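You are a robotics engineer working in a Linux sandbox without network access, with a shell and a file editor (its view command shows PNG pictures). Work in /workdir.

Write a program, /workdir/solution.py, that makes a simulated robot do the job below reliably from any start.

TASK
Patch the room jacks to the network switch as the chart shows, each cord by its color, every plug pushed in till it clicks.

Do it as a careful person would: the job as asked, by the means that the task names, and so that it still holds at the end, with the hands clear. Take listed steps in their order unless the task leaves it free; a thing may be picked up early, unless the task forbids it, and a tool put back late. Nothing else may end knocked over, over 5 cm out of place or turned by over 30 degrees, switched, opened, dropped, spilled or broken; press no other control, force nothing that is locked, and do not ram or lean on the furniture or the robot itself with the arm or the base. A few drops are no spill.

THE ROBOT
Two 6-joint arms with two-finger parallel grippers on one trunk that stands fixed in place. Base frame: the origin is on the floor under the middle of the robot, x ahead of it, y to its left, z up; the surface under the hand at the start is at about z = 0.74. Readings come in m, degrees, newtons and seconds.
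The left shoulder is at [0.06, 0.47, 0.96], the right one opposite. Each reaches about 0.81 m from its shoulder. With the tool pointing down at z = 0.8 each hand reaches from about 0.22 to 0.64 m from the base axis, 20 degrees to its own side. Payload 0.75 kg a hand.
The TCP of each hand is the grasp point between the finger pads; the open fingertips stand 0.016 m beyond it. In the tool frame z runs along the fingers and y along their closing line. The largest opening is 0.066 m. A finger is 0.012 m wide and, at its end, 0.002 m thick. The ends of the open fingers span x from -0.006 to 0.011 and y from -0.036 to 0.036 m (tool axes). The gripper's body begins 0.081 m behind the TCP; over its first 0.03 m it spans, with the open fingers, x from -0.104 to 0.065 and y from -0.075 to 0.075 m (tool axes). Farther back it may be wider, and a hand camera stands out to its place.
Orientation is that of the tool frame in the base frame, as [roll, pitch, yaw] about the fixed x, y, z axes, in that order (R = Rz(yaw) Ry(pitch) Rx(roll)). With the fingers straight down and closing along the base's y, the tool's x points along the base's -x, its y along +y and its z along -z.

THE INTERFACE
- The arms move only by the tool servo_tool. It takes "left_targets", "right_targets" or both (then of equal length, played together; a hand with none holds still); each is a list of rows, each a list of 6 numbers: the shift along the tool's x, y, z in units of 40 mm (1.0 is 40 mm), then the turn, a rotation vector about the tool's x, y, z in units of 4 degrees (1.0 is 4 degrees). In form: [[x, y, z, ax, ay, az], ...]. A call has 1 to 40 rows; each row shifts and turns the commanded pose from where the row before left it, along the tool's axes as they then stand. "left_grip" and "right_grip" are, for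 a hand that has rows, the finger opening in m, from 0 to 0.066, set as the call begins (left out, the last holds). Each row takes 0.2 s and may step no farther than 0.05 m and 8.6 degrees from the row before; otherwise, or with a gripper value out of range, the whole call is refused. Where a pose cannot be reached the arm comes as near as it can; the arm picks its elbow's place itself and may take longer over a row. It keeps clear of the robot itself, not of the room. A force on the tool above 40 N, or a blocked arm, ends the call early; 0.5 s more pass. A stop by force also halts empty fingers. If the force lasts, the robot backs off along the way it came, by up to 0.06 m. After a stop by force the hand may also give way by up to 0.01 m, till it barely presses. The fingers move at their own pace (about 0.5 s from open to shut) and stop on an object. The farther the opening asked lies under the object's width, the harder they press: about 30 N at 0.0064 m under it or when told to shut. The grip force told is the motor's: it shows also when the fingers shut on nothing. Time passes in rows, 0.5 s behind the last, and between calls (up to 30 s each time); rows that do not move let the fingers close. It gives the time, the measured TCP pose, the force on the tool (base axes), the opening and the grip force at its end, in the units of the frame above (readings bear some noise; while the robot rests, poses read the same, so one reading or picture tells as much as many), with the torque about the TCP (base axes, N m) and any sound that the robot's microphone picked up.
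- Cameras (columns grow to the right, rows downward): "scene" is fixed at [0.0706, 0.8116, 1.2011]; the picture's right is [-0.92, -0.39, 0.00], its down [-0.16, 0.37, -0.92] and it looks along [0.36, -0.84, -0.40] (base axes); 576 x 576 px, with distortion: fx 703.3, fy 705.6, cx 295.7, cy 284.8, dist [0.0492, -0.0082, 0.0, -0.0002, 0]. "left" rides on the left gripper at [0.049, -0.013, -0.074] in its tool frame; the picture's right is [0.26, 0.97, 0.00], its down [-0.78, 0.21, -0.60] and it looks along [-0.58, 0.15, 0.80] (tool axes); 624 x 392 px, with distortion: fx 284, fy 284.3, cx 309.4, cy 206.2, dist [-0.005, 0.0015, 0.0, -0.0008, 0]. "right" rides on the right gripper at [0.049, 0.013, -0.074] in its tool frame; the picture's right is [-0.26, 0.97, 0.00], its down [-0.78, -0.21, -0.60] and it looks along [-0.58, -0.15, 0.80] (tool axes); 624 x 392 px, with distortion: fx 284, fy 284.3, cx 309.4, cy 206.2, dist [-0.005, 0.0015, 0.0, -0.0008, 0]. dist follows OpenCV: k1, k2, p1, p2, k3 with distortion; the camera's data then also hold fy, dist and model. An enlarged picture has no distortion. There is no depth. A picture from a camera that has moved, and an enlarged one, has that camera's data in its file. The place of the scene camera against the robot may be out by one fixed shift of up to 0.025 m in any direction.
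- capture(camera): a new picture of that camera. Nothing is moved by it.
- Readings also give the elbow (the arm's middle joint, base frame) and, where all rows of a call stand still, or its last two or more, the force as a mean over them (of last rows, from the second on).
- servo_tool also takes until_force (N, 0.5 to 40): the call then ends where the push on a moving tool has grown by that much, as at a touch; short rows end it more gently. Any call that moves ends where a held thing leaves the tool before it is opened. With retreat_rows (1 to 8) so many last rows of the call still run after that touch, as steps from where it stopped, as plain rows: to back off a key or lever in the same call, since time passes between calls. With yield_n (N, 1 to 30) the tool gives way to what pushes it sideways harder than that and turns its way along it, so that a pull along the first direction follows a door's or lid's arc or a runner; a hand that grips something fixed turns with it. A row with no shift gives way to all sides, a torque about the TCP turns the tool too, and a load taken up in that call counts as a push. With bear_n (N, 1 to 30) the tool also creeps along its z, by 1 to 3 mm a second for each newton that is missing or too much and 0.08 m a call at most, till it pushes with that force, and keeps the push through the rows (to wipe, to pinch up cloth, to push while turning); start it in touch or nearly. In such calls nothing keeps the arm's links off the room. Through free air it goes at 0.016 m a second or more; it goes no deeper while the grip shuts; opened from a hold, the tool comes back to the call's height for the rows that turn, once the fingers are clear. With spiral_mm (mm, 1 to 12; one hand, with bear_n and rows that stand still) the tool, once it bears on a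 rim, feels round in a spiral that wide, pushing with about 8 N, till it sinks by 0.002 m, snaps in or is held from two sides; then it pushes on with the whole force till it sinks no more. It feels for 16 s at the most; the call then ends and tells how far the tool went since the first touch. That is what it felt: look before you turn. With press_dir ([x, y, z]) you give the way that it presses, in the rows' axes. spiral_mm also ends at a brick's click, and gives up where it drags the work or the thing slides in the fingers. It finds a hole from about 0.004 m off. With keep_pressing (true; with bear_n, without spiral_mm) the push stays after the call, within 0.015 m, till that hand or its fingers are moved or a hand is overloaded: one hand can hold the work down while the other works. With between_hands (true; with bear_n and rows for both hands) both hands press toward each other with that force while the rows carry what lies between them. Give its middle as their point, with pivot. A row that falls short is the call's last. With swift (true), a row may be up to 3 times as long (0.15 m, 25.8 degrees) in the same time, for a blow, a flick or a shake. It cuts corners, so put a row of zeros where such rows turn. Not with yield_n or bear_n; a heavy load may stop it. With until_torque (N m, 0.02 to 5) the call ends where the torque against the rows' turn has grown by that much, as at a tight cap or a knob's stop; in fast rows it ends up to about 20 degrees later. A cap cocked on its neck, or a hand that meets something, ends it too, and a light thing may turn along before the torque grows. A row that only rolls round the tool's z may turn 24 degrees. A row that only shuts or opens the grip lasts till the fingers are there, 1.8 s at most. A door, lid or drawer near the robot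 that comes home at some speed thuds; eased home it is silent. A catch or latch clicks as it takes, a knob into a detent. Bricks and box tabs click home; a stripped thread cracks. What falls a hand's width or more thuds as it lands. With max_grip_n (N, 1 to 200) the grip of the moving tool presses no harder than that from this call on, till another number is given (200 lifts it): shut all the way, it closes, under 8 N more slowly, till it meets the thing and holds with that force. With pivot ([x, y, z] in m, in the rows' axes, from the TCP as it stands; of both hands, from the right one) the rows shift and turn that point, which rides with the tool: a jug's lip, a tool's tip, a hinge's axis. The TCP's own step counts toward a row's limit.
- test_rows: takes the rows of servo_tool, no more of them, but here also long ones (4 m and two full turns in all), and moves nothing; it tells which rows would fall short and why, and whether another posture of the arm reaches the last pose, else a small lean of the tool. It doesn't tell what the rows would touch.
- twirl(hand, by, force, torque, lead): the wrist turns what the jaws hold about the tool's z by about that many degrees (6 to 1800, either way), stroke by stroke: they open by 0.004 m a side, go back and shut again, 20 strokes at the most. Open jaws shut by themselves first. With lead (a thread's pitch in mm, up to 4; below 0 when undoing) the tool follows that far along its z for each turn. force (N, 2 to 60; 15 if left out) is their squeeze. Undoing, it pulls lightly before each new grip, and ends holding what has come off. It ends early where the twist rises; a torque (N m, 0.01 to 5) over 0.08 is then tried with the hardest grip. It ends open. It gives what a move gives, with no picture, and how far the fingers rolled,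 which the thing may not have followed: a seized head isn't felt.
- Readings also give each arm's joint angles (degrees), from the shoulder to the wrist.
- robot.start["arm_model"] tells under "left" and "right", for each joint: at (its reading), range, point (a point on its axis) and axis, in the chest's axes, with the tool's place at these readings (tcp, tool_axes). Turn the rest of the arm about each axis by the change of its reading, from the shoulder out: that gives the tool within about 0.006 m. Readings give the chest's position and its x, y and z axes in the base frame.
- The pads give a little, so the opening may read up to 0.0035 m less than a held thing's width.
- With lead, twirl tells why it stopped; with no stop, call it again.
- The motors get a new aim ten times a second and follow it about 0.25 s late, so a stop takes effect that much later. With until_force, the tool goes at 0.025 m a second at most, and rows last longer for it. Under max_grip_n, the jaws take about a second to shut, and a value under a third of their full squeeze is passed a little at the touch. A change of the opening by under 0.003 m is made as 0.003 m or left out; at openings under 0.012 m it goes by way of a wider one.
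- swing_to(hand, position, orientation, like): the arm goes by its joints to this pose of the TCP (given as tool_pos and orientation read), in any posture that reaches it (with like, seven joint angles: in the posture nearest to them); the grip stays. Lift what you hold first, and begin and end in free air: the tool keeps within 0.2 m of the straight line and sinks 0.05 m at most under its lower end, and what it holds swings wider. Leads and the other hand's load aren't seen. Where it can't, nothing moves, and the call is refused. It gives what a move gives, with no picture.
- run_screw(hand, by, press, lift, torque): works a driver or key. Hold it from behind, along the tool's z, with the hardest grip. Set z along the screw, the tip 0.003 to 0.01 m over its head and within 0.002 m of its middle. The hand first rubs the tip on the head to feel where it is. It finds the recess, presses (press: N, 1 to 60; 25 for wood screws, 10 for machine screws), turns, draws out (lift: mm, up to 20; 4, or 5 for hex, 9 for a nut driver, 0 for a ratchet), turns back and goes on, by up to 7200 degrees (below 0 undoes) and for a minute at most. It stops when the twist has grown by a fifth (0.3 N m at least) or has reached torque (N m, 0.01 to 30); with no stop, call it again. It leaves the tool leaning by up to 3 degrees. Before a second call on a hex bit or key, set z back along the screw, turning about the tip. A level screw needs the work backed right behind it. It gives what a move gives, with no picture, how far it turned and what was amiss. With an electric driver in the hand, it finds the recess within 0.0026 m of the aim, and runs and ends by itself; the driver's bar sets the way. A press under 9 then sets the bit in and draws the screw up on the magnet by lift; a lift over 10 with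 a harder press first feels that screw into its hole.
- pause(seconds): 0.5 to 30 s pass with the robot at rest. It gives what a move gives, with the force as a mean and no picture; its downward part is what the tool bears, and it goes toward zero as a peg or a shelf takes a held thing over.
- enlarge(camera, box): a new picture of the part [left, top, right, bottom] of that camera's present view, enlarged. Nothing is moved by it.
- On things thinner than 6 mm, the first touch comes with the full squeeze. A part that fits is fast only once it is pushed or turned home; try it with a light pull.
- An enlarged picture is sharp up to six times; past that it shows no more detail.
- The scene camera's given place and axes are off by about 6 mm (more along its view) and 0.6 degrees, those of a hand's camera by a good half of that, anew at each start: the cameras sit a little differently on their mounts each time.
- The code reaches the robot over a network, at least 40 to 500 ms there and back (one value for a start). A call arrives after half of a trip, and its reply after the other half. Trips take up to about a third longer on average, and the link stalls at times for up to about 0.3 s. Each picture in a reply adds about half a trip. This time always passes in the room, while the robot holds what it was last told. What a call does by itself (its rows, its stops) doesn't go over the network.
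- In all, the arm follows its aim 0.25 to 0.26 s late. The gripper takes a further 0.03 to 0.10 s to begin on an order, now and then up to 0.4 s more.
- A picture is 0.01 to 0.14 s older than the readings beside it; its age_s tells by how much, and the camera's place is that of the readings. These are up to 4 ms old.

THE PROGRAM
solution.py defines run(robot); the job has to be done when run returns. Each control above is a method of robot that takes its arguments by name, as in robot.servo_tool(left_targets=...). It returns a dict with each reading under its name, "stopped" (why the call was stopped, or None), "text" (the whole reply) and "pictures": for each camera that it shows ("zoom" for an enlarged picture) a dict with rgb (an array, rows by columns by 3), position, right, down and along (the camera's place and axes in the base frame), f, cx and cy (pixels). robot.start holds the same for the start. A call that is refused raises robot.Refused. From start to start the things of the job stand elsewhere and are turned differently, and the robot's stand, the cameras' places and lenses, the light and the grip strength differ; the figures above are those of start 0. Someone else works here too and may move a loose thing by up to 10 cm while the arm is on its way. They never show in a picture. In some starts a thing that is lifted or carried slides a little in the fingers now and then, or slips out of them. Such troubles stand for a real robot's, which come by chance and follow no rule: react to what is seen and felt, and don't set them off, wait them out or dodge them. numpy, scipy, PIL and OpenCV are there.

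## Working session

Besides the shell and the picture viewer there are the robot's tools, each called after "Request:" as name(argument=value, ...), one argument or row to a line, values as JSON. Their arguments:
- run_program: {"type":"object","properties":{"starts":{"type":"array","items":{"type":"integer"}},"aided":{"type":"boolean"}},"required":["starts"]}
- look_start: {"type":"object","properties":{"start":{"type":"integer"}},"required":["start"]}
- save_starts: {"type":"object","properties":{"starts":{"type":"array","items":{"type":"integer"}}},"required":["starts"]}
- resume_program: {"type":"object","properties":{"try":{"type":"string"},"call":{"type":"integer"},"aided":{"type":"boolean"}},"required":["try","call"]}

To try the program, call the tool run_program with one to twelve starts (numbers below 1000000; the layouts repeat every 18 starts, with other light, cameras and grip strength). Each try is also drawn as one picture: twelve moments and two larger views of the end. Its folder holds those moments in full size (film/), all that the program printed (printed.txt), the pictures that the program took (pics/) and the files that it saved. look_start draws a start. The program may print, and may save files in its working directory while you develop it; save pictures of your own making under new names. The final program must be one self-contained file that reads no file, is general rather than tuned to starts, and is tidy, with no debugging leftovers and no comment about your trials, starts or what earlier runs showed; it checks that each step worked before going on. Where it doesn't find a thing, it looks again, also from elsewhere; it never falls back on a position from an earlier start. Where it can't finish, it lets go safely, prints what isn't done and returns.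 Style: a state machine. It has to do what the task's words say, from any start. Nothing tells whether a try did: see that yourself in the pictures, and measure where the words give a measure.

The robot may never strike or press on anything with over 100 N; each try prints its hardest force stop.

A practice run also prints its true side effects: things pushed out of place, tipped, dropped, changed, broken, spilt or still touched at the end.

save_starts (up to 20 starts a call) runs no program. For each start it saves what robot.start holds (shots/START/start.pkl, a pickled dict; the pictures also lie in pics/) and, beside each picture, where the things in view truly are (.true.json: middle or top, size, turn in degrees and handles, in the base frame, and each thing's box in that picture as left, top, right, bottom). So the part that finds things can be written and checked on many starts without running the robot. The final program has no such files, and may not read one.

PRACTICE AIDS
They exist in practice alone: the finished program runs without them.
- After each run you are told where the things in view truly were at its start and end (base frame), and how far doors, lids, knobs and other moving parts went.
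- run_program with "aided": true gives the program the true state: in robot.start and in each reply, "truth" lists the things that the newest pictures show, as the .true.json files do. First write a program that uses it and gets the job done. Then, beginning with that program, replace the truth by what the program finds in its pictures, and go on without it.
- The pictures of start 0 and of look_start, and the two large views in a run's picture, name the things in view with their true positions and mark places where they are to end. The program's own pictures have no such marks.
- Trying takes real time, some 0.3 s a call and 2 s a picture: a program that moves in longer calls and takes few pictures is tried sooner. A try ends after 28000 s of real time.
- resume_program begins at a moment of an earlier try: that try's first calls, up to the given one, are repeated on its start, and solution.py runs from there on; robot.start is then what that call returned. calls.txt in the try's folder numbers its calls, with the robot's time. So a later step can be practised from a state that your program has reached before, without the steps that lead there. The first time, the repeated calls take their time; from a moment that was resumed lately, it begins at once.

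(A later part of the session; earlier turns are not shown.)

```bash
cd /workdir && ls && cat build.sh && wc -l src/* dev/* && cat src/10_geometry.py
```

```text
build.sh
dev
pics
runs
shots
solution.py
src
start0
tmp
#!/bin/sh
# build.sh [footer]: with a footer a logging build, without one the final program
cd /workdir; cat dev/header.py src/*.py > dev/main.py
if [ -n "$1" ]; then cat dev/main.py $1 > solution.py; else cat src/*.py | grep -v '#D$' > solution.py; fi
    143 src/10_geometry.py
    494 src/20_view.py
    242 src/30_arm.py
    197 src/40_plan.py
    363 src/50_job.py
      0 dev/__pycache__
     39 dev/base.py
     18 dev/dbg.py
     46 dev/e1.py
     18 dev/e10.py
     14 dev/e2.py
    102 dev/e3.py
     91 dev/e4.py
    107 dev/e5.py
    112 dev/e6.py
     23 dev/e7.py
     21 dev/e8.py
     28 dev/e9.py
     47 dev/geo.py
     51 dev/header.py
      1 dev/job.py
     30 dev/kin.py
     70 dev/lib3.py
   1490 dev/main.py
     66 dev/plugfit0.py
     30 dev/reach.py
     17 dev/replay.py
   3860 totalwc: dev/__pycache__: Is a directory
```

```bash
cd /workdir && cat src/20_view.py
```

```text
# ---------------------------------------------------------------- pictures

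class View:
    """A hand camera's picture. It projects points that are given in that hand's tool frame."""

    def __init__(self, picture, mount, opening, cast=(0.0, 0.0)):
        self.matrix = np.array([[picture["f"], 0, picture["cx"]],
                                [0, picture.get("fy", picture["f"]), picture["cy"]], [0, 0, 1]])
        self.rgb = np.ascontiguousarray(picture["rgb"])
        if np.any(picture.get("dist", 0)):
            self.rgb = cv2.undistort(self.rgb, self.matrix, np.array(picture["dist"], float))
        self.size = np.array(self.rgb.shape[1::-1])
        self.focal, self.mount, self.opening = picture["f"], mount, opening
        smooth = cv2.GaussianBlur(self.rgb.astype(np.float32), (0, 0), 0.7) + 3
        self.tone = np.sqrt(smooth)
        self.bright = self.tone.max(2)
        self.warm = np.log(smooth[..., 0] / smooth[..., 1]) - np.float32(cast[0])
        self.sallow = np.log(smooth[..., 1] / smooth[..., 2]) - np.float32(cast[1])
        self.maps = {}
        self.clear = self._clear_of_fingers()

    def _clear_of_fingers(self):
        mask = np.zeros(self.rgb.shape[:2], np.uint8)
        for side, part in itertools.product((1, -1), FINGER_PARTS):
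            pixels = self.project(finger_points(part, side, self.opening))
            cv2.fillConvexPoly(mask, cv2.convexHull(pixels.round().astype(np.int32)), 1)
        margin = 2 * int(1 + 0.003 * self.focal) + 1
        mask = cv2.dilate(mask, np.ones((margin, margin), np.uint8))
        mask[:2], mask[-2:], mask[:, :2], mask[:, -2:] = 1, 1, 1, 1
        return (1 - mask).astype(np.float32)

    def finger_cast(self):
        """The camera's colour cast, as the black fingers show it."""
        inner = (cv2.erode(1 - self.clear, np.ones((25, 25), np.uint8)) > 0) & (self.bright < 9)
        red, green, blue = self.rgb[inner].mean(0) + 3
        return np.log(red / green), np.log(green / blue)

    def project(self, points):
        local = apply(inverse(self.mount), points)
        pixels = local[..., :2] / np.maximum(local[..., 2:], 4 * MM)
        return np.clip(pixels * np.diag(self.matrix)[:2] + self.matrix[:2, 2], -30000, 30000)

    def rays(self, pixels):
        flat = (np.asarray(pixels, float) - self.matrix[:2, 2]) / np.diag(self.matrix)[:2]
        return np.concatenate([flat, np.ones_like(flat[..., :1])], -1) @ self.mount[:3, :3].T

    def eye(self, pose):
        """The camera's place in the frame of a thing whose pose in the tool frame is given."""
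        return apply(inverse(pose), self.mount[:3, 3])

    def likeness(self, name):
        """How much each pixel has a cord's colour, a nose's grey or a finger's black (0 to 1)."""
        if name not in self.maps:
            warm, sallow = self.warm, self.sallow
            hue = np.hypot(warm + 0.03, sallow + 0.02)
            self.maps[name] = {
                "red": lambda: ramp(warm, 0.3, 0.55) * ramp(sallow, 0.55, 0.4),
                "green": lambda: ramp(warm, -0.05, -0.25) * ramp(sallow, 0.05, 0.2),
                "blue": lambda: ramp(warm + sallow, -0.2, -0.5) * ramp(sallow, -0.05, -0.2),
                "yellow": lambda: ramp(sallow, 0.45, 0.7) * ramp(abs(warm - 0.15), 0.3, 0.2),
                "grey": lambda: ramp(hue, 0.26, 0.13) * ramp(self.bright, 6.0, 7.5),
                "black": lambda: ramp(hue, 0.3, 0.17) * ramp(self.bright, 9.0, 7.5),
            }[name]().astype(np.float32)
        return self.maps[name]


def sample(image, pixels):
    """The image's values at any array of pixel places; 0 outside of it."""
    flat = pixels.reshape(-1, 2).astype(np.float32)
    padded = np.zeros((-(-max(len(flat), 1) // 1024) * 1024, 2), np.float32)
    padded[:len(flat)] = flat
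    values = cv2.remap(image, padded.reshape(-1, 1024, 2), None, cv2.INTER_LINEAR)
    return values.reshape(-1, *image.shape[2:])[:len(flat)].reshape(*pixels.shape[:-1], *image.shape[2:])


class Edges:
    """Points on a model's edges and the way to recognise them in an image.

    kind: "step" (the image rises outward), "line" (a ridge) or "any" (a change of colour).
    """

    def __init__(self, points, tangents, outward, image, kind, least, masked=True):
        self.points, self.tangents, self.outward = points, tangents, outward
        self.image, self.kind, self.least, self.masked = image, kind, least, masked

    def normals(self, view, pose):
        pixels = view.project(apply(pose, self.points))
        along = view.project(apply(pose, self.points + 0.1 * MM * self.tangents)) - pixels
        away = view.project(apply(pose, self.points + 0.1 * MM * self.outward)) - pixels
        normals = unit(along[:, ::-1] * [1, -1])
        return pixels, normals * np.where((normals * away).sum(1) < 0, -1, 1)[:, None]

    def search(self, view, pose, reach):
        """Looks across each edge for its place in the image: points, pixels and normals found."""
        pixels, normals = self.normals(view, pose)
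        radius = max(2.0, reach * view.focal / np.linalg.norm(self.points - view.eye(pose), axis=1).mean())
        steps = np.arange(-radius - 2, radius + 2.01, 0.5)
        places = pixels[:, None] + steps[:, None] * normals[:, None]
        sideways = normals[:, None, ::-1] * [1, -1]
        profile = sum(sample(self.image, places + k * sideways) for k in (-1.5, 0, 1.5)) / 3
        if self.kind == "line":
            response = -8 * gaussian_filter1d(profile, 2.0, axis=1, order=2)
        else:
            response = 2 * gaussian_filter1d(profile, 1.4, axis=1, order=1)
        if self.kind == "any":
            response = np.linalg.norm(response, axis=2)
        usable = sample(view.clear if self.masked else np.ones_like(view.clear), places) > 0.99
        peak = np.zeros_like(usable)
        peak[:, 1:-1] = (response[:, 1:-1] >= response[:, :-2]) & (response[:, 1:-1] > response[:, 2:])
        rating = response * peak * usable * (abs(steps) <= radius) * (1 - 0.5 * (steps / (radius + 2)) ** 2)
        best = rating.argmax(1).clip(1, len(steps) - 2)
        before, at, after = (response[np.arange(len(best)), best + k] for k in (-1, 0, 1))
        offset = steps[best] + 0.25 * (before - after) / np.minimum(before - 2 * at + after, -1e-9)
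        expected = usable[:, len(steps) // 2]
        found = expected & (rating.max(1) > self.least)
        return self.points[found], (pixels + offset[:, None] * normals)[found], normals[found], expected.sum()


def straight_edges(segments, spacing):
    """Points, tangents and outward directions along (start, end, outward) segments."""
    points, tangents, outward = [], [], []
    for start, end, out in segments:
        start, end = np.asarray(start), np.asarray(end)
        count = max(3, int(np.linalg.norm(end - start) / spacing))
        points.append(start + (np.arange(count)[:, None] + 1) / (count + 1) * (end - start))
        tangents.append(np.tile(unit(end - start), (count, 1)))
        outward.append(np.tile(out, (count, 1)))
    return np.vstack(points), np.vstack(tangents), np.vstack(outward)


def fit_pose(views, outline, pose, deviations, reaches_mm, prior=None):
    """Fits a thing's pose in the tool frame to its edges.

    outline(view, pose) lists the Edges to look for. Returns the pose, the share of the expected
    edge points that were found where the pose puts them, and their number.
    """
    prior = pose if prior is None else prior
    good = expected = 0
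    for reach in reaches_mm:
        matches = [(view, *edges.search(view, pose, reach * MM))
                   for view in views for edges in outline(view, pose) if len(edges.points)]
        expected = sum(match[4] for match in matches)
        for _ in range(4):
            normal = np.diag(deviations ** -2.0)
            gradient = normal @ to_vector(inverse(prior) @ pose)
            good = 0
            for view, points, pixels, normals, _count in matches:
                to_camera = inverse(view.mount) @ pose
                local = apply(to_camera, points)
                depth = np.maximum(local[:, 2:], 4 * MM)
                error = ((view.project(apply(pose, points)) - pixels) * normals).sum(1)
                lever = np.hstack([normals, -(normals * local[:, :2]).sum(1, keepdims=True) / depth])
                lever = lever * view.focal / depth @ to_camera[:3, :3]
                jacobian = np.hstack([lever, np.cross(points, lever)])
                scale = np.maximum(0.5, 0.25 * reach * MM * view.focal / depth[:, 0])
                weight = 0.5 / (scale ** 2 + error ** 2) * (abs(error) < 6 * scale)
                normal += jacobian.T @ (jacobian * weight[:, None])
                gradient += jacobian.T @ (weight * error)
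                good += (abs(error) < np.maximum(1.0, 0.15 * MM * view.focal / depth[:, 0])).sum()
            pose = pose @ from_vector(-np.linalg.solve(normal, gradient))
    return pose, good / max(expected, 1), good


def best_shift(view, edges, pose, shifts):
    """Of the shifts (in the thing's frame), the one that lays its step edges best on the image's."""
    pixels, normals = edges.normals(view, pose)
    scale = view.focal / np.linalg.norm(edges.points - view.eye(pose), axis=1).mean()
    blur = max(0.8, 0.3 * MM * scale)
    smooth = cv2.GaussianBlur(edges.image, (0, 0), blur)
    slope = np.dstack(np.gradient(smooth)[::-1]) * (blur + 0.7)
    if edges.masked:
        slope = slope * view.clear[..., None]
    near = (abs(pixels - view.size / 2) < view.size / 2 + abs(shifts).max() * scale).all(1)
    places = view.project(apply(pose, edges.points[near] + shifts[:, None]))
    rating = np.clip((sample(slope.astype(np.float32), places) * normals[near]).sum(2) / edges.least, -1, 2).sum(1)
    return pose @ frame(shifts[rating.argmax()])


# ---------------------------------------------------------------- fingers

def finger_edges(view, image, least):
    segments = []
    for side in (1, -1):
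        front, back, ridge = finger_points(np.array([TIP_FRONT, TIP_BACK, FINGER_RIDGE]), side, view.opening)
        segments += [(front, back, (0, -side, 0.3)), (front, (front + ridge) / 2, (0, -side, 0))]
    return Edges(*straight_edges(segments, 0.8 * MM), image, "step", least, masked=False)


def fit_fingers(views):
    """Where the pictures show the fingers against where the mount puts them: a pose, and its quality."""
    shifts = grid(*[np.arange(-14, 14.1, 1.0) * MM] * 3)
    rating = np.zeros(len(shifts))
    for view in views:
        inside, outside = [], []
        for side in (1, -1):
            inside.append(finger_points(np.array([[1.5, 0.5, 15], [8.5, 0.7, 15], [5, 0.8, 14], [-1, 2, 9], [-3, 2.5, 3],
                                                  [10, 3, 9], [11, 6, 3]]) * MM, side, view.opening))
            outside.append(finger_points(np.array([[0, -1.5, 16], [5, -1.5, 16], [9.6, -1.5, 16], [-2.5, -1, 9],
                                                   [-4.5, -0.5, 3], [12, 0, 17.5], [14.5, 4, 15], [16, 8, 11]]) * MM,
                                         side, view.opening))
        for points, sign in ((np.vstack(inside), 1), (np.vstack(outside), -1)):
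            rating += sign * sample(view.likeness("black"), view.project(points + shifts[:, None])).mean(1)
    pose = frame(shifts[(rating - np.linalg.norm(shifts, axis=1)).argmax()])
    pose, _, _ = fit_pose(views, lambda view, _: [finger_edges(view, -view.likeness("black"), 0.08)],
                          pose, spread(5, 0.1), (2.0, 1.0))
    pose, share, _ = fit_pose(views, lambda view, _: [finger_edges(view, view.bright, 0.1)],
                              pose, spread(2, 0.35), (0.6, 0.3, 0.2))
    return pose, share


# ---------------------------------------------------------------- panel

def jack_corners(jack):
    half = JACK_HALF * [[1, -1], [-1, -1], [-1, 1], [1, 1]]
    return np.column_stack([np.zeros(4), JACK_Y[jack] + half[:, 0], half[:, 1]])


def box_of(jacks):
    return np.array([[0, jacks[-1] - BOX_MARGIN, BOX_BOTTOM], [BOX_DEPTH, jacks[0] + BOX_MARGIN, BOX_TOP]])


def jack_edges(view, jacks, spacing=1.0 * MM):
    segments = []
    for jack in jacks:
        quad = jack_corners(jack)
        segments += [(quad[k], quad[(k + 1) % 4], out)
                     for k, out in enumerate([(0, 0, -1), (0, -1, 0), (0, 0, 1), (0, 1, 0)])]
    return Edges(*straight_edges(segments, spacing), view.bright, "step", 0.35)


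def panel_outline(view, empty_jacks):
    """The openings of the empty jacks, the lines between the jacks and the boxes' lower edges."""
    found = [jack_edges(view, empty_jacks)]
    for row, sign, lines in ((ROOM_JACKS, -1, ROOM_JACKS[1:] + 15 * MM), (SWITCH_JACKS, 1, SWITCH_JACKS[1:] + 15 * MM)):
        upright = [((0, y, -10 * MM), (0, y, 31 * MM), (0, 1, 0)) for y in lines]
        found.append(Edges(*straight_edges(upright, 2 * MM), sign * view.tone[..., 1], "line", 0.15))
        lower = [((0, row[0] + 18 * MM, BOX_BOTTOM), (0, row[-1] - 18 * MM, BOX_BOTTOM), (0, 0, 1))]
        found.append(Edges(*straight_edges(lower, 4 * MM), view.tone[..., 2], "step", 0.25))
    return found


def dark_spots(view, tool):
    """Where dark spots of a jack's size and shape lie, if they are at the jacks' height (base frame)."""
    eye, places = apply(tool, view.mount[:3, 3]), []
    for level in (4.5, 5.2, 6.0, 7.0, 8.0, 9.5):
        _, _, stats, centres = cv2.connectedComponentsWithStats((view.bright < level).astype(np.uint8), connectivity=4)
        for (_, _, width, height, area), centre in zip(stats[1:], centres[1:]):
            ray = view.rays(centre) @ tool[:3, :3].T
            if area < 12 or area < 0.5 * width * height or ray[2] > -0.15 or ray[0] < 0.2:
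                continue
            place = eye + ray * (JACK_Z - eye[2]) / ray[2]
            opening = view.project(apply(inverse(tool), place + jack_corners(0) - [0, JACK_Y[0], 0]))
            if (0.45 < area / cv2.contourArea(opening.astype(np.float32)) < 1.7
                    and all(np.linalg.norm(place - other) > 5 * MM for other in places)):
                places.append(place)
    return np.array(places)


def even_rows(places):
    """The longest rows of places that are spaced like jacks, each from left to right."""
    rows = []
    for first, second in itertools.permutations(range(len(places)), 2):
        step = places[second] - places[first]
        if 22 * MM < np.linalg.norm(step) < 40 * MM and -step[1] > abs(step[0]):
            row = [first, second]
            while True:
                distances = np.linalg.norm(places - (2 * places[row[-1]] - places[row[-2]]), axis=1)
                if distances.min() > 5 * MM:
                    break
                row.append(distances.argmin())
            rows.append(row)
    return [places[row] for row in rows if len(row) >= 3 and not any(set(row) < set(other) for other in rows)]


def panel_from_row(view, tool, places, row):
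    """The panel's pose in the tool frame, given that the places are those of a row of its jacks."""
    eye = apply(tool, view.mount[:3, 3])
    step = (places[-1] - places[0]) / (len(row) - 1)
    middle = eye + (places.mean(0) - eye) * 30 * MM / np.linalg.norm(step)
    pose = inverse(tool) @ frame(middle, yaw=np.arctan2(step[0], -step[1]) / DEG) @ frame((0, -row.mean(), 0))
    model = np.column_stack([0 * row, row, 0 * row])
    pixels = view.project(apply(inverse(tool), places))
    weights = 1 / spread(30, (4, 4, 20))
    for _ in range(5):
        def misfit(change):
            return np.concatenate([(view.project(apply(pose @ from_vector(change), model)) - pixels).ravel(), change * weights])
        jacobian = np.column_stack([(misfit(1e-5 * axis) - misfit(np.zeros(6))) / 1e-5 for axis in np.eye(6)])
        pose = pose @ from_vector(-np.linalg.lstsq(jacobian, misfit(np.zeros(6)), rcond=None)[0])
    return pose


def dark_jacks(view, pose):
    """For each jack: 1 if it shows as a dark opening, -1 if it doesn't, 0 if it is out of sight."""
    offsets = np.array([[0, 0, 0], [0, 3, 0], [0, -3, 0], [0, 10.5, 0], [0, -10.5, 0], [0, 0, -9]]) * MM
    pixels = view.project(apply(pose, JACK_Y[:, None, None] * [0, 1, 0] + offsets))
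    bright = sample(view.bright, pixels)
    dark = bright[:, :3].max(1) < 0.8 * np.median(bright[:, 3:], axis=1)
    return np.where(dark, 1, -1) * (sample(view.clear, pixels).min(1) > 0.99)


def search_panel(view, tool):
    """The panel's pose in the tool frame if the view shows enough of its jacks, else None."""
    best = (6, None)
    for places in even_rows(dark_spots(view, tool)):
        below = view.project(apply(inverse(tool), places - [0, 0, 13 * MM]))
        row = SWITCH_JACKS if sample(view.likeness("blue"), below).mean() > 0.5 else ROOM_JACKS
        for first in range(len(row) - len(places) + 1):
            pose = panel_from_row(view, tool, places, row[first:first + len(places)])
            pose, share, _ = fit_pose([view], lambda view, _: panel_outline(view, range(len(JACK_Y))),
                                      pose, spread(15, 4), (3, 2, 1.2, 0.6, 0.3))
            jacks = dark_jacks(view, pose)
            rating = jacks.sum() + share
            note("   panel?", len(places), first, rpy(tool @ pose), round(share, 2), jacks)  #D
            if share > 0.6 and rating > best[0] and (jacks < 0).sum() <= 1:
                best = (rating, pose)
    return best[1]


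# ---------------------------------------------------------------- plugs

def box_outline(eye, box, rounding, spacing):
    """The outline of a rounded box as the eye sees it: points, tangents and outward directions."""
    inner, segments = box + [[rounding], [-rounding]], []
    for along, first_side, second_side in itertools.product(range(3), (0, 1), (0, 1)):
        i, j = (along + 1) % 3, (along + 2) % 3
        start, end = inner[0].copy(), inner[1].copy()
        start[i] = end[i] = inner[first_side, i]
        start[j] = end[j] = inner[second_side, j]
        sight = eye - start
        sign_i, sign_j = 2 * first_side - 1, 2 * second_side - 1
        if (sign_i * sight[i] > 0) == (sign_j * sight[j] > 0):
            continue
        out = np.zeros(3)
        out[i], out[j] = sight[j], -sight[i]
        out = unit(out) * np.sign(out[i] * sign_i + out[j] * sign_j)
        segments.append((start + rounding * out, end + rounding * out, out))
    return straight_edges(segments, spacing)


def corner_outline(eye, box, rounding):
    """The arcs at a rounded box's corners, as box_outline gives its sides."""
    inner = box + [[rounding], [-rounding]]
    sight = unit(eye - box.mean(0))
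    first = unit(np.cross(sight, [0.3, 0.5, 0.8]))
    angles = np.arange(0, 360, 18)[:, None] * DEG
    outward = np.cos(angles) * first + np.sin(angles) * np.cross(sight, first)
    centres = np.where(outward > 0, inner[1], inner[0])
    sights = unit(eye - centres)
    outward = unit(outward - sights * (outward * sights).sum(1, keepdims=True))
    valid = (np.where(outward > 0, inner[1], inner[0]) == centres).all(1)
    return [part[valid] for part in (centres + rounding * outward, np.cross(sights, outward), outward)]


def cone_outline(eye, spacing):
    """The sides of the cone behind the boot, and the rim of its end where that faces the eye."""
    out = unit(np.cross([1, 0, 0], eye))
    sides = straight_edges([([CONE[0, 0], 0, 0] + sign * out * CONE_RADII[0], [CONE[1, 0], 0, 0] + sign * out * CONE_RADII[1],
                             sign * out) for sign in (1, -1)], spacing)
    angles = np.linspace(-80, 80, int(7 * MM / spacing) if eye[0] < CONE[0, 0] else 0)[:, None] * DEG
    radial = np.sin(angles) * out + np.cos(angles) * np.cross(out, [1, 0, 0])
    rim = [CONE[0, 0], 0, 0] + CONE_RADII[0] * radial, np.cross([1, 0, 0], radial), radial
    return [np.vstack(parts) for parts in zip(sides, rim)]


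def contact_outline():
    top, segments = NOSE[1, 2], []
    for y in CONTACT_Y:
        segments += [((CONTACT_X[0], y + side * 0.25 * MM, top), (CONTACT_X[1], y + side * 0.25 * MM, top), (0, side, 0))
                     for side in (1, -1)]
        segments.append(((CONTACT_X[0], y - 0.1 * MM, top), (CONTACT_X[0], y + 0.1 * MM, top), (-1, 0, 0)))
    return straight_edges(segments, 2 * MM)


def unhidden(eye, outline):
    """The part of an outline that the plug itself doesn't hide from the eye."""
    ray = outline[0][:, None] + unit(eye - outline[0])[:, None] * np.arange(0.7, 30, 1.0)[:, None] * MM
    hidden = np.zeros(ray.shape[:2], bool)
    for box, rounding in ((BOOT, BOOT_ROUNDING), (NOSE, NOSE_ROUNDING)):
        beyond = abs(ray - box.mean(0)) - (box[1] - box[0]) / 2 + rounding
        hidden |= np.linalg.norm(np.maximum(beyond, 0), axis=2) < rounding - 0.1 * MM
    radius = np.interp(ray[..., 0], CONE[:, 0], CONE_RADII, left=CORD_RADIUS, right=0)
    hidden |= np.linalg.norm(ray[..., 1:], axis=2) < radius - 0.2 * MM
    return [part[~hidden.any(1)] for part in outline]


def plug_outlines(eye, spacing):
    """The visible outlines of the boot and of the nose."""
    nose = box_outline(eye, NOSE, NOSE_ROUNDING, spacing)
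    return (unhidden(eye, box_outline(eye, BOOT, BOOT_ROUNDING, spacing)),
            unhidden(eye, [part[nose[0][:, 0] > 1 * MM] for part in nose]))


def plug_by_colour(colour):
    def outline(view, pose):
        boot, nose = plug_outlines(view.eye(pose), 1.0 * MM)
        return [Edges(*boot, -view.likeness(colour), "step", 0.05), Edges(*nose, -view.likeness("grey"), "step", 0.05)]
    return outline


def plug_by_contrast(masked, depth=0.0):
    """All edges of a plug whose nose may be this deep in a jack."""
    def outline(view, pose):
        eye = view.eye(pose)
        boot, nose = plug_outlines(eye, 0.8 * MM)
        parts = [boot, unhidden(eye, cone_outline(eye, 1.0 * MM)), unhidden(eye, corner_outline(eye, BOOT, BOOT_ROUNDING))]
        edges = [Edges(*part, view.tone, "any", 0.1, masked) for part in parts + [nose] * (depth < 1.5 * MM)]
        if view.focal * MM > 6 * np.linalg.norm(eye) and eye[2] > BOOT[1, 2] and depth < 1.5 * MM:
            edges.append(Edges(*unhidden(eye, contact_outline()), view.tone[..., 2], "step", 0.1, masked))
        return edges
    return outline


def rate_plug(view, colour, pose, shifts):
    """How well a plug explains the picture (up to 1) at the pose, moved by each of the shifts (tool axes)."""
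    eye = view.eye(pose)
    boot, nose = plug_outlines(eye, 3.5 * MM)
    in_boot = grid([-20, -14, -8, -3], [-4.5, 0, 4.5], [-3, 5]) * MM
    in_nose = grid([2, 5, 8, 11], [-4, 0, 4], [-2, 4]) * MM
    in_cone = grid([-34, -31, -28, -25], [-1, 1], [1]) * MM
    off_boot, off_nose = boot[0] + 2.2 * MM * boot[2], nose[0] + 2.2 * MM * nose[2]
    parts = ((in_boot[~behind_box(eye, in_boot, NOSE)], colour, 0.4),
             (in_nose[~behind_box(eye, in_nose, BOOT)], "grey", 0.45),
             (in_cone, colour, 0.15),
             (off_boot[~behind_box(eye, off_boot, CONE)], colour, -0.45),
             (off_nose, colour, -0.1), (off_nose, "grey", -0.15))
    rating = np.zeros(len(shifts))
    for points, name, weight in parts:
        if len(points):
            pixels = view.project(apply(pose, points) + shifts[:, None])
            clear = sample(view.clear, pixels)
            rating += weight * (sample(view.likeness(name), pixels) * clear).sum(1) / np.maximum(clear.sum(1), 0.7 * len(points))
    return rating


def match_plug(view, tool, colour, place, headings):
    """The best pose (tool frame) of a plug that lies with its boot near the place, and its rating."""
    to_tool = inverse(tool)
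    sight = apply(to_tool, place) - view.mount[:3, 3]
    across = unit(np.cross(sight, to_tool[:3, 2] + [0.01, 0.02, 0]))
    axes = np.array([across, unit(np.cross(sight, across)), unit(sight)])
    steep = max(0.3, -unit(sight) @ to_tool[:3, 2])
    shifts = grid(np.arange(-6, 6.1, 2), np.arange(-6, 6.1, 2), np.array([-10, 0, 10]) / steep) * MM @ axes
    best = (-1.0, None)
    for yaw in headings:
        pose = to_tool @ frame(place, yaw=yaw) @ frame((-BOOT[:, 0].mean(), 0, 0))
        rating = rate_plug(view, colour, pose, shifts)
        if rating.max() > best[0]:
            best = (rating.max(), shifted(pose, shifts[rating.argmax()]))
    return best[1], best[0]


def fit_plug(view, starts, deviations, masked=True, depth=0.0):
    """The best fit of a plug (tool frame) from several start poses, and the share of its outline that fits."""
    best = (starts[0], 0.0)
    for start in starts:
        pose, share, count = fit_pose([view], plug_by_contrast(masked, depth), start, deviations, (1.2, 0.7, 0.4, 0.25, 0.25), starts[0])
        best = max(best, (pose, share * min(1.0, count / 40)), key=lambda fit: fit[1])
        if best[1] > 0.8:
            break
    return best


def fit_lying_plug(view, colour, pose):
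    deviations = spread(5, (4, 3, 12))
    rough, _, _ = fit_pose([view], plug_by_colour(colour), pose, deviations, (3, 2, 1))
    return fit_plug(view, [rough, pose] + [rough @ frame((x * MM, 0, 0)) for x in (-2, 2)], deviations)


def fit_held_plug(view, pose, depth=0.0):
    """The plug may have slid between the pads, or swivelled about them."""
    pivot = frame(apply(inverse(pose), (TIP_FRONT + TIP_BACK) / 2) * [1, 0, 1])
    changes = sorted(itertools.product((0, -2, 2), (0, -2, 2), (0, -7, 7, -15, 15)), key=lambda c: abs(c[0]) + abs(c[1]) + abs(c[2]) / 4)
    starts = [pose @ pivot @ frame((x * MM, 0, z * MM), pitch=pitch) @ inverse(pivot) for x, z, pitch in changes]
    return fit_plug(view, starts, spread((3, 0.7, 3), (2, 8, 2)), masked=False, depth=depth)


def boot_places(view, tool, colour, middle, half_size):
    """Places on the table, within the given rectangle, where the colour lies thicker than a cord."""
    xs, ys = (np.arange(m - h, m + h, MM) for m, h in zip(middle, half_size))
    points = grid(xs, ys, [TABLE_Z + BOOT[1, 2]]).reshape(len(xs), len(ys), 3)
    seen = sample(view.likeness(colour) * view.clear, view.project(apply(inverse(tool), points)))
    thick = cv2.GaussianBlur(seen, (0, 0), 4.5)
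    peaks = np.argwhere((thick == cv2.dilate(thick, np.ones((13, 13), np.uint8))) & (thick > 0.5))
    places = []
    for index in sorted(map(tuple, peaks), key=lambda at: -thick[at]):
        if all(np.linalg.norm(points[index] - other) > 7 * MM for other in places):
            places.append(points[index])
    return places




def without_roll(pose):
    return frame(pose[:3, 3], pitch=-np.arcsin(pose[2, 0]) / DEG, yaw=heading(pose))
```

```bash
cd /workdir && cat src/30_arm.py
```

```text
# ---------------------------------------------------------------- arms

UPPER_ARM, FOREARM, HAND = np.array([0.0596, 0, 0.3]), 0.3, 0.2
JOINT_LOW = np.array([-172, -100, 16, -140, 10, -170]) * DEG
JOINT_HIGH = np.array([172, 68.5, 172, 140, 122, 170]) * DEG
JOINT_PLAY = np.array([0.15, 0.95, 0.45, 0.1, 0.15, 0.1]) * DEG
JOINT_SAG = np.array([0, -0.4, 0.15, 0, -0.1, 0]) * DEG
TRAIL_LEARNING = np.array([0.6, 0.7, 0.6, 0, 0.4, 0])
JOINT_STIFFNESS = np.array([155, 220, 400, 52, 120, 30])
FINGERS_DOWN = np.diag([-1.0, 1.0, -1.0, 1.0])
WIDE_OPEN = 66 * MM


class Setback(Exception):
    """A step didn't work out."""


def leaning(position, yaw=0.0, pitch=0.0):
    """A tool pose with the fingers down, leaning by the pitch toward the heading given as yaw."""
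    return frame(position, 0, -pitch, yaw) @ FINGERS_DOWN


def facing(tool):
    """The heading of a tool pose, as leaning takes it."""
    return np.arctan2(-tool[0, 1], tool[1, 1]) / DEG


def turn_y(angle):
    return np.array([[np.cos(angle), 0, np.sin(angle)], [0, 1, 0], [-np.sin(angle), 0, np.cos(angle)]])


def turn_z(angle):
    return np.array([[np.cos(angle), -np.sin(angle), 0], [np.sin(angle), np.cos(angle), 0], [0, 0, 1]])


def joint_margin(joints):
    return np.minimum(joints - JOINT_LOW, JOINT_HIGH - joints).min() / DEG


class Arm:
    """An arm with its hand camera. Poses are true ones: its readings, less their known errors."""

    def __init__(self, robot, name):
        self.robot, self.name, self.side = robot, name, 1 if name == "left" else -1
        start = robot.start
        self.shoulder = np.add(start["chest position"], start["arm_model"][name]["point"][1]).round(2)
        self.errors, self.clicked = np.zeros(12), False
        self.take(start)
        self.command, self.trail = self.joints.copy(), JOINT_SAG + np.array([-JOINT_PLAY, JOINT_PLAY])
        picture = start["pictures"][name]
        self.mount, self.cast = inverse(self.forward(self.joints)) @ camera_pose(picture), (0.0, 0.0)
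        self.cast = View(picture, self.mount, self.opening).finger_cast()
        self.mount = inverse(fit_fingers([View(picture, self.mount, self.opening, self.cast)])[0]) @ self.mount

    def take(self, reply):
        angles = np.delete(reply[self.name + "_joint angles"], 2) * DEG * [-self.side, 1, 1, -self.side, 1, -self.side]
        self.joints = self.solve(frame(reply[self.name + "_tool_pos"], *reply[self.name + "_orientation"]), angles)
        self.opening = reply[self.name + "_grip_width"]
        self.force = np.array(reply.get(self.name + "_mean force", reply[self.name + "_contact_force"]))  #D
        self.listen(reply)

    def listen(self, reply):
        heard = [line for line in reply["text"].splitlines() if line.startswith("heard")]
        self.clicked |= any("snap" in line or "click" in line for line in heard)
        return reply

    def forward(self, joints):
        base = turn_z(joints[0])
        forearm = base @ turn_y(joints[1] + joints[2])
        pose = np.eye(4)
        pose[:3, :3] = forearm @ turn_z(joints[3]) @ turn_y(joints[4]) @ turn_z(joints[5])
        pose[:3, 3] = self.shoulder + base @ turn_y(joints[1]) @ UPPER_ARM + FOREARM * forearm[:, 2] + HAND * pose[:3, 2]
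        return pose

    def solve(self, pose, like=None):
        """The joint angles of a pose as it is read, with the wrist bent down or nearest to the given angles."""
        wrist = pose[:3, 3] - HAND * pose[:3, 2] - self.shoulder
        upper, crank = np.linalg.norm(UPPER_ARM), np.arctan2(UPPER_ARM[0], UPPER_ARM[2])
        bend = np.arccos(np.clip((wrist @ wrist - upper ** 2 - FOREARM ** 2) / (2 * upper * FOREARM), -1, 1))
        waist = np.arctan2(wrist[1], wrist[0])
        lift = np.arctan2(np.hypot(*wrist[:2]), wrist[2]) - np.arctan2(FOREARM * np.sin(bend), upper + FOREARM * np.cos(bend))
        hand = (turn_z(waist) @ turn_y(lift + bend)).T @ pose[:3, :3]
        joints = np.array([waist, lift - crank, bend + crank, np.arctan2(hand[1, 2], hand[0, 2]),
                           np.arccos(np.clip(hand[2, 2], -1, 1)), np.arctan2(hand[2, 1], -hand[2, 0])])
        if like is None:
            return joints
        flipped = joints * [1, 1, 1, 1, -1, 1] + [0, 0, 0, np.pi, 0, np.pi]
        return like + min((wrap((each - like) / DEG) * DEG for each in (joints, flipped)), key=np.linalg.norm)

    def pose_at(self, joints, errors):
        return self.forward(joints + errors[:6]) @ from_vector(errors[6:])

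    def joints_for(self, pose, like=None):
        like = None if like is None else like + self.errors[:6]
        return self.solve(pose @ inverse(from_vector(self.errors[6:])), like) - self.errors[:6]

    @property
    def pose(self):
        return self.pose_at(self.joints, self.errors)

    def margin(self, poses):
        """How far, in degrees, the joints stay within their ranges at all of the poses."""
        return joint_margin(np.array([self.joints_for(pose) for pose in poses]))

    def play(self, commands, grip=None, rest=1, **options):
        """Sends the arm through these commands (joint angles), one row each."""
        poses = [self.forward(joints) for joints in [self.command, *commands]]
        rows = []
        for before, after in zip(poses, poses[1:]):
            change = to_vector(inverse(before) @ after)
            count = int(max(1, np.ceil(np.linalg.norm(change[:3]) / 0.048), np.ceil(np.linalg.norm(change[3:]) / DEG / 8.4)))
            between = [before @ from_vector(change * k / count) for k in range(count + 1)]
            rows += [(to_vector(inverse(a) @ b) / spread(40, 4)).tolist() for a, b in zip(between, between[1:])]
        rows += [[0.0] * 6] * rest
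        if grip is not None:
            options[self.name + "_grip"] = float(np.clip(grip, 0, WIDE_OPEN))
        for first in range(0, len(rows), 40):
            reply = self.robot.servo_tool(**{self.name + "_targets": rows[first:first + 40]}, **options)
            self.take(reply)
            if reply["stopped"] or "out of reach" in reply["text"]:
                self.command = self.joints + JOINT_SAG
                raise Setback(f"the {self.name} arm's move was cut short")
        self.command = self.solve(poses[-1], self.joints)

    def track(self, start, goal, step=30 * MM):
        """Joint angles that take the TCP straight from the start angles to the goal, the wrist turning evenly."""
        end = self.joints_for(goal, start)
        if abs(end - start).max() > 25 * DEG:
            end = self.joints_for(goal)
        origin = self.pose_at(start, self.errors)[:3, 3]
        count = int(np.ceil(max(np.linalg.norm(goal[:3, 3] - origin) / step, abs(end - start).max() / DEG / 7, 1)))
        track = []
        for share in np.arange(1, count + 1) / count:
            between = start + share * (end - start)
            pose = self.pose_at(between, self.errors)
            pose[:3, 3] = origin + share * (goal[:3, 3] - origin)
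            track.append(self.joints_for(pose, between))
        return track

    def tracks(self, start, goals, step=30 * MM):
        track = [start]
        for goal in goals:
            track += self.track(track[-1], goal, step)
        return np.array(track)

    def travel(self, *goals, step=30 * MM, free=True, **options):
        """Moves along straight lines through the goals. Friction makes each joint trail its command,
        so it is led by as much as it last trailed in free air when it went that way."""
        track = self.tracks(self.joints, goals, step)
        lead, commands = self.command - self.joints, []
        for joints, change in zip(track[1:], np.diff(track, axis=0)):
            lead = np.where(change > 0.03 * DEG, self.trail[1], np.where(change < -0.03 * DEG, self.trail[0], lead))
            commands.append(np.minimum(joints + lead, JOINT_HIGH + 1.4 * DEG))
        self.play(commands, **options)
        if free:
            for way, sign in enumerate((-1, 1)):
                telling = (sign * change > 0.1 * DEG) * TRAIL_LEARNING
                self.trail[way] += telling * np.clip(self.command - self.joints - self.trail[way], -0.4 * DEG, 0.4 * DEG)
        note("   travel", self.name, "miss", ((self.pose - goals[-1])[:3, 3] / MM).round(1), "lag", ((self.command - self.joints) / DEG).round(2), self.force.round())  #D

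    def press(self, goal, force):
        """Pushes at the goal with this force (base axes). The joints are unequally soft, so each is led
        by its own share of the load: a command that only lay deeper would also push sideways."""
        joints = self.joints_for(goal, self.joints)
        levers = np.array([(self.forward(joints + 1e-5 * axis) - self.forward(joints))[:3, 3] / 1e-5 for axis in np.eye(6)])
        ahead = self.joints_for(shifted(goal, MM * unit(force)), joints) - joints
        lead = JOINT_SAG + np.clip(ahead / (0.03 * DEG), -1, 1) * JOINT_PLAY
        self.play([joints + lead + levers @ force / JOINT_STIFFNESS], rest=3)

    def relax(self):
        self.play([self.joints + JOINT_SAG], rest=2)

    def settle(self, goal, tolerance=1.0 * MM, tries=4, weights=(1, 1, 1)):
        """Nudges the joints till the TCP is read at the goal. Returns the distance that is left."""
        wanted = self.joints_for(goal, self.joints)
        for attempt in range(tries + 1):
            left = np.linalg.norm((self.pose - goal)[:3, 3] * weights)
            note("   settle", ((self.pose - goal)[:3, 3] / MM).round(1), "miss", ((wanted - self.joints) / DEG).round(2), "lag", ((self.command - self.joints) / DEG).round(2))  #D
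            if left < tolerance or attempt == tries:
                return left
            miss = wanted - self.joints
            lead = self.command - self.joints - JOINT_SAG
            lead = np.sign(miss) * np.maximum(np.sign(miss) * lead, 0.7 * JOINT_PLAY)
            nudged = np.where(abs(miss) > 0.05 * DEG, wanted + JOINT_SAG + lead, self.command)
            nudged[3:] = self.command[3:] + 0.6 * miss[3:]
            self.play([nudged])

    def look(self):
        reply = self.listen(self.robot.capture(camera=self.name))
        return View(reply["pictures"][self.name], self.mount, self.opening, self.cast)

    def look_closely(self, view, points, least_width=104):
        """An enlarged view of the points (tool frame), which the given whole view contains."""
        pixels = view.project(points)
        low, high = np.maximum(pixels.min(0), 0), np.minimum(pixels.max(0), view.size)
        size = np.minimum(max(least_width, *(high - low) * view.size[0] / view.size) * view.size / view.size[0], view.size)
        corner = np.clip((low + high - size) / 2, 0, view.size - size)
        box = [int(round(value)) for value in (*corner, *(corner + size))]
        reply = self.listen(self.robot.enlarge(camera=self.name, box=box))
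        return View(reply["pictures"]["zoom"], self.mount, self.opening, self.cast)


class Calibration:
    """Learns the panel's place and each arm's reading errors from sightings of the panel."""

    ARM_SPREAD = np.concatenate([np.full(6, 2 * DEG), spread(4, 1.5)])

    def __init__(self, arms, panel):
        self.arms = arms
        self.state = np.concatenate([panel[:2, 3], [heading(panel) * DEG], np.zeros(24)])
        self.covariance = np.diag(np.concatenate([[0.1, 0.1, 10 * DEG], self.ARM_SPREAD, self.ARM_SPREAD]) ** 2)

    @staticmethod
    def panel_in(state):
        return frame((state[0], state[1], JACK_Z), yaw=state[2] / DEG)

    @property
    def panel(self):
        return self.panel_in(self.state)

    def learn(self, arm, seen):
        """Takes in a sighting: the panel's pose in that arm's tool frame."""
        first = 3 + 12 * self.arms.index(arm)
        own = slice(first, first + 12)

        def misfit(state):
            return to_vector(inverse(arm.pose_at(arm.joints, state[own])) @ self.panel_in(state) @ inverse(seen))

        note("   calib misfit", arm.name, (misfit(self.state) / spread(1, 1)).round(1))  #D
        self.covariance[own, own] += np.diag((0.06 * self.ARM_SPREAD) ** 2)
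        state = self.state
        for _ in range(2):
            error = misfit(state)
            jacobian = np.column_stack([(misfit(state + 1e-5 * axis) - error) / 1e-5 for axis in np.eye(len(state))])
            doubt = jacobian @ self.covariance @ jacobian.T + np.diag(spread(2, 0.8) ** 2)
            gain = self.covariance @ jacobian.T @ np.linalg.inv(doubt)
            state = self.state - gain @ (error + jacobian @ (self.state - state))
        self.state, self.covariance = state, self.covariance - gain @ jacobian @ self.covariance
        for index, each in enumerate(self.arms):
            each.errors = state[3 + 12 * index:15 + 12 * index]
```

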